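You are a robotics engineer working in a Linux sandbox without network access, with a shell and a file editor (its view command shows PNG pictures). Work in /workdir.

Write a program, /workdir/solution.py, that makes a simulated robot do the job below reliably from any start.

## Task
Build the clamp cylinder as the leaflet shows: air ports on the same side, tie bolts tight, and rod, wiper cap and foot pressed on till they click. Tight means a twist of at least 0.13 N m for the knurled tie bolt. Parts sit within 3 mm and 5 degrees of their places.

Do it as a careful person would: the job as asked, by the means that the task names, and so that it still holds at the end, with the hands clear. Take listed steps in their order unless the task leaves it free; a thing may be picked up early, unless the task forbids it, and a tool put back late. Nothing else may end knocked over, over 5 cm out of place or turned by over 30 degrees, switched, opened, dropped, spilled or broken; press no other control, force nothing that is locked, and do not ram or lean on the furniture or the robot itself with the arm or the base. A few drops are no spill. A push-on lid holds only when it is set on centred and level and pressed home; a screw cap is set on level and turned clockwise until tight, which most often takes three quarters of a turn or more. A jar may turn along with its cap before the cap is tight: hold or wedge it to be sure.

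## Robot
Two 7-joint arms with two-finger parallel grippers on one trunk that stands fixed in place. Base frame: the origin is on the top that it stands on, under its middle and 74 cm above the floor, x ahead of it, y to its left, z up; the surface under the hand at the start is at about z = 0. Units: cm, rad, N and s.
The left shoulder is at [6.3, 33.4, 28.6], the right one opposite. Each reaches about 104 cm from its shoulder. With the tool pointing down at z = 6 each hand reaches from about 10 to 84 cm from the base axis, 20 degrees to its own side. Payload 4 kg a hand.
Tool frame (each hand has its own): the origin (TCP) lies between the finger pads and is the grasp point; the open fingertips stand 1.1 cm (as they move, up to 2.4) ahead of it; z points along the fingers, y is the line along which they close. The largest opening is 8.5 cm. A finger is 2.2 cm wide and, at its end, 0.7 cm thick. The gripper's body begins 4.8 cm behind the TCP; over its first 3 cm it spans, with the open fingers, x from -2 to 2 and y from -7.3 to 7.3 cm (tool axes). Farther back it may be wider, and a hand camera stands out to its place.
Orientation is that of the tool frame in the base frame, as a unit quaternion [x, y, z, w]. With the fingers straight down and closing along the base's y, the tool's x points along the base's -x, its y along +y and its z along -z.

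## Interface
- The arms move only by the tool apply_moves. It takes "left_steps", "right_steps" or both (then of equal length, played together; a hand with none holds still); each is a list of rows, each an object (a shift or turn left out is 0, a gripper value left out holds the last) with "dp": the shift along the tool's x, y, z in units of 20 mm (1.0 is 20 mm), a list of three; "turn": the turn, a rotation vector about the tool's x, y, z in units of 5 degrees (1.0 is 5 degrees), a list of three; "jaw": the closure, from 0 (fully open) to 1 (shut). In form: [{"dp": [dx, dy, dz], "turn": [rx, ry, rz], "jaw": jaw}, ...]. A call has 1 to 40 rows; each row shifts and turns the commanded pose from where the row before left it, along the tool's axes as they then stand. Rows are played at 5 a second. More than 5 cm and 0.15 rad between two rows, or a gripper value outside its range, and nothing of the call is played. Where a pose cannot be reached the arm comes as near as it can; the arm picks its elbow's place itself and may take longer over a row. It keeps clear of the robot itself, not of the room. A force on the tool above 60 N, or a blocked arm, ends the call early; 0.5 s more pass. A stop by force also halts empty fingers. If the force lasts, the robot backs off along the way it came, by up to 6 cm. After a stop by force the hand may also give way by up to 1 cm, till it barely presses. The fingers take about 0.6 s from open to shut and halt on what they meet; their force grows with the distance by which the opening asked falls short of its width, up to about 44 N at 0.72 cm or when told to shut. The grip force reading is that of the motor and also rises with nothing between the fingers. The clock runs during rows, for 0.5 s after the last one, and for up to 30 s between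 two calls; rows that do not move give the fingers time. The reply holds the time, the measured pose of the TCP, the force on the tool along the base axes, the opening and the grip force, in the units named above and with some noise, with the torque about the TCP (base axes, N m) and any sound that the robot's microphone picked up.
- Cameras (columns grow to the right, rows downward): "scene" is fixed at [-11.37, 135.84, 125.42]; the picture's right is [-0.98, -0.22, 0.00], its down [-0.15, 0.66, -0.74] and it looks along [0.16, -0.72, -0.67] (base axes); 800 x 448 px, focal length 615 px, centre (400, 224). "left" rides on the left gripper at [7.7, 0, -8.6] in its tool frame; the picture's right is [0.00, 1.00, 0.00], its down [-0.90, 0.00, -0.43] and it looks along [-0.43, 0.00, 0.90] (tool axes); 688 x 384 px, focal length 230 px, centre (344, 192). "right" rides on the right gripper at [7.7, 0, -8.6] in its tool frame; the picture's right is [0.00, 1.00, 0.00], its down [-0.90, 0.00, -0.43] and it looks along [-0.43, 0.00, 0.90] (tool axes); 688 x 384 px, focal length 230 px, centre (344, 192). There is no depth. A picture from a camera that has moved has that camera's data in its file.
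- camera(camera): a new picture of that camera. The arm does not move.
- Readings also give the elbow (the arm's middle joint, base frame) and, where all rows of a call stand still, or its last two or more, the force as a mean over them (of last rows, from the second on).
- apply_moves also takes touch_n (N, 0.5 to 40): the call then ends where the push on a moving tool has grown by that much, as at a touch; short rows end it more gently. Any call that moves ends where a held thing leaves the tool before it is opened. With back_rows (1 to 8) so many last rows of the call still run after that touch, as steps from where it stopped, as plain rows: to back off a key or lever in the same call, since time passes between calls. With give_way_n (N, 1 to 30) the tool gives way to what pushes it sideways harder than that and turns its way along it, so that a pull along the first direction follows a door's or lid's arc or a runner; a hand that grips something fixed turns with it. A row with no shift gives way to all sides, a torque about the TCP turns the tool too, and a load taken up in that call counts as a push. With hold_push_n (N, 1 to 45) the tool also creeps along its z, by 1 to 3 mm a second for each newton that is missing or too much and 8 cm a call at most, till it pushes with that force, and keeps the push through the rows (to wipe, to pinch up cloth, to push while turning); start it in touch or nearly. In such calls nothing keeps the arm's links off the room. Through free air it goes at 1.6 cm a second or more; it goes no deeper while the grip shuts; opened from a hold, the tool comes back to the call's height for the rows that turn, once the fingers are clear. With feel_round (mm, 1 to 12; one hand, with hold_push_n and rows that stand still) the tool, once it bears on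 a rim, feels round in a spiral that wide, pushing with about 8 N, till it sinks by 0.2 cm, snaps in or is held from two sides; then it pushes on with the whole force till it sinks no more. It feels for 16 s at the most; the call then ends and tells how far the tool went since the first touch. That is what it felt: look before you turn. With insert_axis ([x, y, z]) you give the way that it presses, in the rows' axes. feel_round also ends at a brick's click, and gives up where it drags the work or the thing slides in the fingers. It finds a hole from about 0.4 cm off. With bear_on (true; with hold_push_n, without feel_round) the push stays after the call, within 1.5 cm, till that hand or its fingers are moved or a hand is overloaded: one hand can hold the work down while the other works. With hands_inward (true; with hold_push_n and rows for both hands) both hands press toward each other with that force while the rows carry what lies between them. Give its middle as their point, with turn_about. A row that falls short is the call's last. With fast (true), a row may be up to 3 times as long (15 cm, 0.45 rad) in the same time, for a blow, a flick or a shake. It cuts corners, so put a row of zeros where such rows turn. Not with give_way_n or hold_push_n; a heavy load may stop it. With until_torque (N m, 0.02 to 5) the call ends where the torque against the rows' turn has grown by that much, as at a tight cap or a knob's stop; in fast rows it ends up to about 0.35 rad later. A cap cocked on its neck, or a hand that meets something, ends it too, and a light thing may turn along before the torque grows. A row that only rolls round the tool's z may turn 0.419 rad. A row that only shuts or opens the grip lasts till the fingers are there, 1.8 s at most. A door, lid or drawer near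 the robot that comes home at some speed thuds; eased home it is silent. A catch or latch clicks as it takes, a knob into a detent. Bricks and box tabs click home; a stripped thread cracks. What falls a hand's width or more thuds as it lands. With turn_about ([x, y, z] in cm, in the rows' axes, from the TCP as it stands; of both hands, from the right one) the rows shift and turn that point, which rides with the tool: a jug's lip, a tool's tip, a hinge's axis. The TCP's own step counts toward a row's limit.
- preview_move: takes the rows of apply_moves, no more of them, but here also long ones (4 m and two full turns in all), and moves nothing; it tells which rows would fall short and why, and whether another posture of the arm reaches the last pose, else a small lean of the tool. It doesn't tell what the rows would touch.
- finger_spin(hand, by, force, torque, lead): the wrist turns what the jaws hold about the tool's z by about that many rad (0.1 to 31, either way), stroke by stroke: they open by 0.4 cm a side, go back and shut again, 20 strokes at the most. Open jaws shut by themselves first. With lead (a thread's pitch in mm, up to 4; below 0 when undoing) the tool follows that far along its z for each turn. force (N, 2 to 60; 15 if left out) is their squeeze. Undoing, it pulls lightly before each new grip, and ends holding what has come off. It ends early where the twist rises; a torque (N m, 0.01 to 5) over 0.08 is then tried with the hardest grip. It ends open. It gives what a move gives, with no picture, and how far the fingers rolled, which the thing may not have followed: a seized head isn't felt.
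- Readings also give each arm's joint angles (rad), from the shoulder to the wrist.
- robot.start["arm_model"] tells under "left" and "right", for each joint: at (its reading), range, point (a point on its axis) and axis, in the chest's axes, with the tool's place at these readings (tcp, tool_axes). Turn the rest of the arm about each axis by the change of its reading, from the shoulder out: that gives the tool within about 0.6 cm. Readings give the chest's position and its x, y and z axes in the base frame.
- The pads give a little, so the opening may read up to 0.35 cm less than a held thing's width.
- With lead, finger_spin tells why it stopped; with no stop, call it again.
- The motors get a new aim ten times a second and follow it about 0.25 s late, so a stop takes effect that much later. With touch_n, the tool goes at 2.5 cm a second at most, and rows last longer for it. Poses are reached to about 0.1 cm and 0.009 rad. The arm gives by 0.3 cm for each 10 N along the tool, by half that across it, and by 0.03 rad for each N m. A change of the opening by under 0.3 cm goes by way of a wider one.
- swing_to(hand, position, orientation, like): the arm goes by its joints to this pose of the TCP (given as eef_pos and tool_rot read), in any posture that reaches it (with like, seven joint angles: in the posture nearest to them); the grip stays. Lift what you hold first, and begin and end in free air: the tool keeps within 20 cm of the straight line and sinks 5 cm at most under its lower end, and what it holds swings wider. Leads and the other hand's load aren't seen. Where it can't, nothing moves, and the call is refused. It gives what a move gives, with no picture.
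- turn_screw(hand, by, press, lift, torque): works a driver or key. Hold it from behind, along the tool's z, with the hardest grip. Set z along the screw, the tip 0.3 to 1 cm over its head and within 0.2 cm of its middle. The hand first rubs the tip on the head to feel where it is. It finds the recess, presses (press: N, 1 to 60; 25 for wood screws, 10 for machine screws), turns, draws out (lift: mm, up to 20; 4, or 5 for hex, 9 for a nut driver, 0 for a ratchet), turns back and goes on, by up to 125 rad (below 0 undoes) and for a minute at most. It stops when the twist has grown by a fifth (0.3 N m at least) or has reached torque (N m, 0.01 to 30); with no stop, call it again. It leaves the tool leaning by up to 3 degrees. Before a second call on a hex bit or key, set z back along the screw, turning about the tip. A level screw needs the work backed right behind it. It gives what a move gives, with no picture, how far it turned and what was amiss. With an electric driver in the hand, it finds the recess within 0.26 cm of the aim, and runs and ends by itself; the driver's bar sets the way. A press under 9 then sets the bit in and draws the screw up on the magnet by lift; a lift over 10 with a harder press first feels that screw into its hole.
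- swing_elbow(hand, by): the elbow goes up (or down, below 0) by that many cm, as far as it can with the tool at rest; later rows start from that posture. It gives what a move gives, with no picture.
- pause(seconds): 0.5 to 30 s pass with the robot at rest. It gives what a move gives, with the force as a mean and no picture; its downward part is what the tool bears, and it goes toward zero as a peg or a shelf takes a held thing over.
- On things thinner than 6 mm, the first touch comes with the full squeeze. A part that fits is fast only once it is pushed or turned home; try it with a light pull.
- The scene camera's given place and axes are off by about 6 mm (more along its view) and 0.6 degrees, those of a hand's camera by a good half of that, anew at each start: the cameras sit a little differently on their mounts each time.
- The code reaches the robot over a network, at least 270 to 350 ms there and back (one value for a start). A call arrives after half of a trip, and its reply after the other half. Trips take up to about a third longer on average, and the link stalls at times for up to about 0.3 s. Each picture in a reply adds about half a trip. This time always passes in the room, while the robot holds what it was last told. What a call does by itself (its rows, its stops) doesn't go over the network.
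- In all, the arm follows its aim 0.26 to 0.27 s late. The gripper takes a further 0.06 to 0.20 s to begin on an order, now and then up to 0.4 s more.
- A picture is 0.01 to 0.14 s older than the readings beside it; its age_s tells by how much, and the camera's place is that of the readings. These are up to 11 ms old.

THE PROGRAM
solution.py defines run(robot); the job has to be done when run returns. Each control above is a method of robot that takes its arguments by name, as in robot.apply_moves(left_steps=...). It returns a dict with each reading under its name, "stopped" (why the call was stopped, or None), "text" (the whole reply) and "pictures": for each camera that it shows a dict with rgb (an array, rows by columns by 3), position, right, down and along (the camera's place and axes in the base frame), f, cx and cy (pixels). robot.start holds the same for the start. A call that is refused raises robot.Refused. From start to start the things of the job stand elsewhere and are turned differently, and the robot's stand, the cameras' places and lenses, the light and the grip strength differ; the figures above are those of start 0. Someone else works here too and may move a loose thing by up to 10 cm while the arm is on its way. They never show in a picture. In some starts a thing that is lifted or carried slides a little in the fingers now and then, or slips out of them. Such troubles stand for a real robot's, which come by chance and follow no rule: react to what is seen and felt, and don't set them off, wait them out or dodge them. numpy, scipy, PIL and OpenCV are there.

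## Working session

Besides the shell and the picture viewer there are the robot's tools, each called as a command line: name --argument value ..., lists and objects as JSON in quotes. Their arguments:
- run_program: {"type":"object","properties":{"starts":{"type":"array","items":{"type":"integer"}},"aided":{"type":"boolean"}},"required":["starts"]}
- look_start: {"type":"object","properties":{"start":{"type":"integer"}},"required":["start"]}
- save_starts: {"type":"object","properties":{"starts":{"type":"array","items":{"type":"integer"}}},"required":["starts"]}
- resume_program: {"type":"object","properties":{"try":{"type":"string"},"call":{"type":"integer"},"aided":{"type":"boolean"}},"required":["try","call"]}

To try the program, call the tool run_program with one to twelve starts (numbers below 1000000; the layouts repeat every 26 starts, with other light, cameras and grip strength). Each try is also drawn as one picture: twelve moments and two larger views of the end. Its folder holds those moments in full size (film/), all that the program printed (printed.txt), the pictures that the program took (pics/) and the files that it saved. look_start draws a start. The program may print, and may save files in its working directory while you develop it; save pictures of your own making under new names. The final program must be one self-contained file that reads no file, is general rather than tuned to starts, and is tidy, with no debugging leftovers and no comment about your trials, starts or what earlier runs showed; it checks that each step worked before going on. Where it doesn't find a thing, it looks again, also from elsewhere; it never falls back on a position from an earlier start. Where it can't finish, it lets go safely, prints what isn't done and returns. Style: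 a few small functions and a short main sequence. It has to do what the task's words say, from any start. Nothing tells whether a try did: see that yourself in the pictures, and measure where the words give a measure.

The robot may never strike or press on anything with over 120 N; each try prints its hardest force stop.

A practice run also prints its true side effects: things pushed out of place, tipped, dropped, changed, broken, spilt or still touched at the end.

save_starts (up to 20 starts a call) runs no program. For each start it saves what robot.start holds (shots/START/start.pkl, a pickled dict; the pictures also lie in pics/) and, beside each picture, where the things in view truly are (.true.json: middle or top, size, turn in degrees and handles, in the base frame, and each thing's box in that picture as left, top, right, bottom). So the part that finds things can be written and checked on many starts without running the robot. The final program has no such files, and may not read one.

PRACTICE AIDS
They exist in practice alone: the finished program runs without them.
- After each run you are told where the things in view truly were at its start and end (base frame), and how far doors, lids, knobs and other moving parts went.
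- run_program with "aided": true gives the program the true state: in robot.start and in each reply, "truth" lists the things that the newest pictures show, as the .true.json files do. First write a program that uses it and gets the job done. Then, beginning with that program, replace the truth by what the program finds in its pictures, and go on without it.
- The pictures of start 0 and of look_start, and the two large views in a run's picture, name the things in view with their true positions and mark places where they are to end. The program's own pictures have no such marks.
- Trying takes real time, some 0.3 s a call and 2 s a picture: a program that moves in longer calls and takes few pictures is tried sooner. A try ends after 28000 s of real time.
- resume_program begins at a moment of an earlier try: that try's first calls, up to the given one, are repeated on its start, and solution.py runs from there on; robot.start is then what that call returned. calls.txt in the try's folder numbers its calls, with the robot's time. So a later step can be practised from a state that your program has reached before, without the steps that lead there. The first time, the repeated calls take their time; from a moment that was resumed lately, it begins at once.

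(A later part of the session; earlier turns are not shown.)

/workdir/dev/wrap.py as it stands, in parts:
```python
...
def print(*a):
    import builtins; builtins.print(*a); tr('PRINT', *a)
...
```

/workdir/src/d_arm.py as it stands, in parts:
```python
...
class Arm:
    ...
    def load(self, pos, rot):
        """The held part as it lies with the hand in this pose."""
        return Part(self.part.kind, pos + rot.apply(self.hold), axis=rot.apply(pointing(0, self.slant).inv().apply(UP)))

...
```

run_program --starts '[1001,1002,1003,1004]'

```text
start 1001: the program ran to its end; ended at 1912 s after 911 calls; force stops 0; side effects: none; picture: runs/026_start1001/film.png
truly, at the start (base frame, cm): yellow buffer middle [28.5, 29.8, 0.5], turned 145.0 degrees; yellow buffer middle [18.4, -10.4, 0.5], turned -25.0 degrees; piston middle [32.0, -8.5, 4.8], turned -90.0 degrees; blue piston seal middle [37.7, 34.4, 0.4], turned 22.0 degrees; black guide ring middle [23.6, 46.8, 0.4], turned -154.0 degrees; piston plate middle [31.3, 18.8, 0.4], turned -20.0 degrees; cylinder barrel middle [18.9, 25.3, 5.0], turned -171.0 degrees; front end cap middle [8.1, 44.3, 2.0], turned -107.0 degrees; bronze bush middle [17.7, -26.1, 1.6], turned 73.0 degrees; dust boot middle [43.6, -24.0, 1.0], turned -14.0 degrees; piston rod middle [32.0, -15.3, 10.2], turned -90.0 degrees; red wiper cap middle [13.4, 10.9, 1.0], turned 49.0 degrees; clamp foot middle [21.4, -33.9, 1.4], turned 40.0 degrees; knurled tie bolt middle [32.0, -20.5, 7.7], turned -90.0 degrees; knurled tie bolt middle [32.0, -25.3, 7.7], turned -90.0 degrees; knurled tie bolt middle [32.0, -30.1, 7.7], turned -90.0 degrees
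truly, at the end (base frame, cm): cylinder barrel middle [26.1, 5.0, 7.6], turned -178.0 degrees; front end cap middle [25.5, 5.1, 14.1], turned -90.0 degrees; bronze bush middle [26.1, 5.1, 15.3], turned 80.0 degrees; dust boot middle [26.1, 5.1, 18.3], turned -23.0 degrees; piston rod middle [26.1, 5.0, 13.1], turned -52.0 degrees; red wiper cap middle [26.1, 5.1, 16.4], turned -11.0 degrees; clamp foot middle [26.1, 5.0, 20.9], turned 167.0 degrees; knurled tie bolt middle [28.9, 7.8, 9.5], turned -130.0 degrees; knurled tie bolt middle [23.3, 7.8, 9.5], turned -73.0 degrees; knurled tie bolt middle [23.2, 2.2, 9.5], turned -118.0 degrees; knurled tie bolt middle [28.8, 2.2, 9.5], turned 22.0 degrees
the black guide ring would not go in
done

start 1002: the program ran to its end; ended at 1739 s after 822 calls; force stops 0; side effects: none; picture: runs/026_start1002/film.png
truly, at the start (base frame, cm): yellow buffer middle [17.9, 4.0, 0.5], turned 167.0 degrees; yellow buffer middle [36.3, 23.6, 0.5], turned 111.0 degrees; piston middle [37.0, -3.5, 4.8], turned -90.0 degrees; blue piston seal middle [35.7, 36.3, 0.4], turned -146.0 degrees; black guide ring middle [11.5, 46.5, 0.4], turned -9.0 degrees; piston plate middle [28.5, 22.4, 0.4], turned -72.0 degrees; cylinder barrel middle [16.8, 31.3, 5.0], turned -161.0 degrees; front end cap middle [36.4, 55.6, 2.0], turned -129.0 degrees; bronze bush middle [44.7, -20.7, 1.6], turned -54.0 degrees; dust boot middle [17.9, -12.6, 1.0], turned -34.0 degrees; piston rod middle [37.0, -10.3, 10.2], turned -90.0 degrees; red wiper cap middle [41.3, 12.5, 1.0], turned -51.0 degrees; clamp foot middle [28.9, -37.9, 1.4], turned -170.0 degrees; knurled tie bolt middle [37.0, -15.5, 7.7], turned -90.0 degrees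; knurled tie bolt middle [37.0, -20.3, 7.7], turned -90.0 degrees; knurled tie bolt middle [37.0, -25.1, 7.7], turned -90.0 degrees
truly, at the end (base frame, cm): cylinder barrel middle [31.0, 10.0, 7.6], turned -151.0 degrees; front end cap middle [30.4, 10.1, 14.1], turned -90.0 degrees; dust boot middle [31.0, 10.1, 18.3], turned -35.0 degrees; piston rod middle [31.0, 10.0, 13.1], turned -86.0 degrees; red wiper cap middle [31.0, 10.1, 16.4], turned -108.0 degrees; clamp foot middle [31.0, 10.0, 20.9], turned -76.0 degrees; knurled tie bolt middle [33.8, 12.8, 9.5], turned -141.0 degrees; knurled tie bolt middle [28.2, 12.8, 9.5], turned -70.0 degrees; knurled tie bolt middle [28.2, 7.2, 9.5], turned -120.0 degrees; knurled tie bolt middle [33.8, 7.2, 9.5], turned 7.0 degrees
done

start 1003: the program ran to its end; ended at 1718 s after 825 calls; force stops 0; side effects: none; picture: runs/026_start1003/film.png
truly, at the start (base frame, cm): yellow buffer middle [8.0, 16.4, 0.5], turned -117.0 degrees; yellow buffer middle [19.3, -16.0, 0.5], turned -32.0 degrees; piston middle [32.0, -18.5, 4.8], turned -90.0 degrees; blue piston seal middle [29.3, 40.3, 0.4], turned 138.0 degrees; black guide ring middle [23.4, 17.2, 0.4], turned 147.0 degrees; piston plate middle [41.4, 32.1, 0.4], turned 152.0 degrees; cylinder barrel middle [12.2, -0.6, 5.0], turned 93.0 degrees; front end cap middle [34.0, 12.3, 2.0], turned 21.0 degrees; bronze bush middle [18.9, -25.6, 1.6], turned 1.0 degrees; dust boot middle [23.7, -43.7, 1.0], turned 156.0 degrees; piston rod middle [32.0, -25.3, 10.2], turned -90.0 degrees; red wiper cap middle [45.6, -26.9, 1.0], turned 92.0 degrees; clamp foot middle [12.4, -18.2, 1.4], turned 87.0 degrees; knurled tie bolt middle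 [32.0, -30.5, 7.7], turned -90.0 degrees; knurled tie bolt middle [32.0, -35.3, 7.7], turned -90.0 degrees; knurled tie bolt middle [32.0, -40.1, 7.7], turned -90.0 degrees
truly, at the end (base frame, cm): cylinder barrel middle [26.1, -5.0, 7.6], turned 90.0 degrees; front end cap middle [25.4, -5.0, 14.1], turned -91.0 degrees; dust boot middle [26.0, -5.0, 18.3], turned 161.0 degrees; piston rod middle [26.0, -5.0, 13.1], turned -30.0 degrees; red wiper cap middle [26.0, -5.0, 16.4], turned 81.0 degrees; clamp foot middle [26.0, -5.0, 20.9], turned 77.0 degrees; knurled tie bolt middle [28.8, -2.2, 9.5], turned -134.0 degrees; knurled tie bolt middle [23.2, -2.2, 9.5], turned 70.0 degrees; knurled tie bolt middle [23.2, -7.8, 9.5], turned -15.0 degrees; knurled tie bolt middle [28.8, -7.8, 9.5], turned -141.0 degrees
done

start 1004: the program ran to its end; ended at 2580 s after 1239 calls; force stops 0; side effects: none; picture: runs/026_start1004/film.png
truly, at the start (base frame, cm): yellow buffer middle [43.3, -7.6, 0.5], turned -174.0 degrees; yellow buffer middle [53.8, 21.9, 0.5], turned 79.0 degrees; piston middle [37.0, -23.5, 4.8], turned -90.0 degrees; blue piston seal middle [15.7, -11.0, 0.4], turned 29.0 degrees; black guide ring middle [35.7, 14.7, 0.4], turned -96.0 degrees; piston plate middle [11.5, 22.4, 0.4], turned -95.0 degrees; cylinder barrel middle [14.0, 11.0, 5.0], turned -32.0 degrees; front end cap middle [36.6, 29.6, 2.0], turned 73.0 degrees; bronze bush middle [24.6, 4.9, 1.6], turned 80.0 degrees; dust boot middle [21.5, -23.0, 1.0], turned 175.0 degrees; piston rod middle [37.0, -30.3, 10.2], turned -90.0 degrees; red wiper cap middle [29.1, -21.8, 1.0], turned 141.0 degrees; clamp foot middle [35.5, -58.8, 1.4],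 turned 121.0 degrees; knurled tie bolt middle [37.0, -35.5, 7.7], turned -90.0 degrees; knurled tie bolt middle [37.0, -40.3, 7.7], turned -90.0 degrees; knurled tie bolt middle [37.0, -45.1, 7.7], turned -90.0 degrees
truly, at the end (base frame, cm): cylinder barrel middle [31.0, -10.0, 7.6], turned -25.0 degrees; front end cap middle [30.4, -10.0, 14.1], turned -90.0 degrees; dust boot middle [31.0, -10.0, 18.3], turned 174.0 degrees; piston rod middle [31.0, -9.9, 13.1], turned 61.0 degrees; red wiper cap middle [31.0, -10.0, 16.4], turned 136.0 degrees; clamp foot middle [31.0, -9.9, 20.9], turned -169.0 degrees; knurled tie bolt middle [33.8, -7.2, 9.5], turned -142.0 degrees; knurled tie bolt middle [28.2, -7.2, 9.5], turned -104.0 degrees; knurled tie bolt middle [28.2, -12.8, 9.5], turned -17.0 degrees; knurled tie bolt middle [33.8, -12.8, 9.5], turned -131.0 degrees
the black guide ring was missed by the fingers
the piston rod slipped out of the fingers
the bronze bush slipped out of the fingers
done
```

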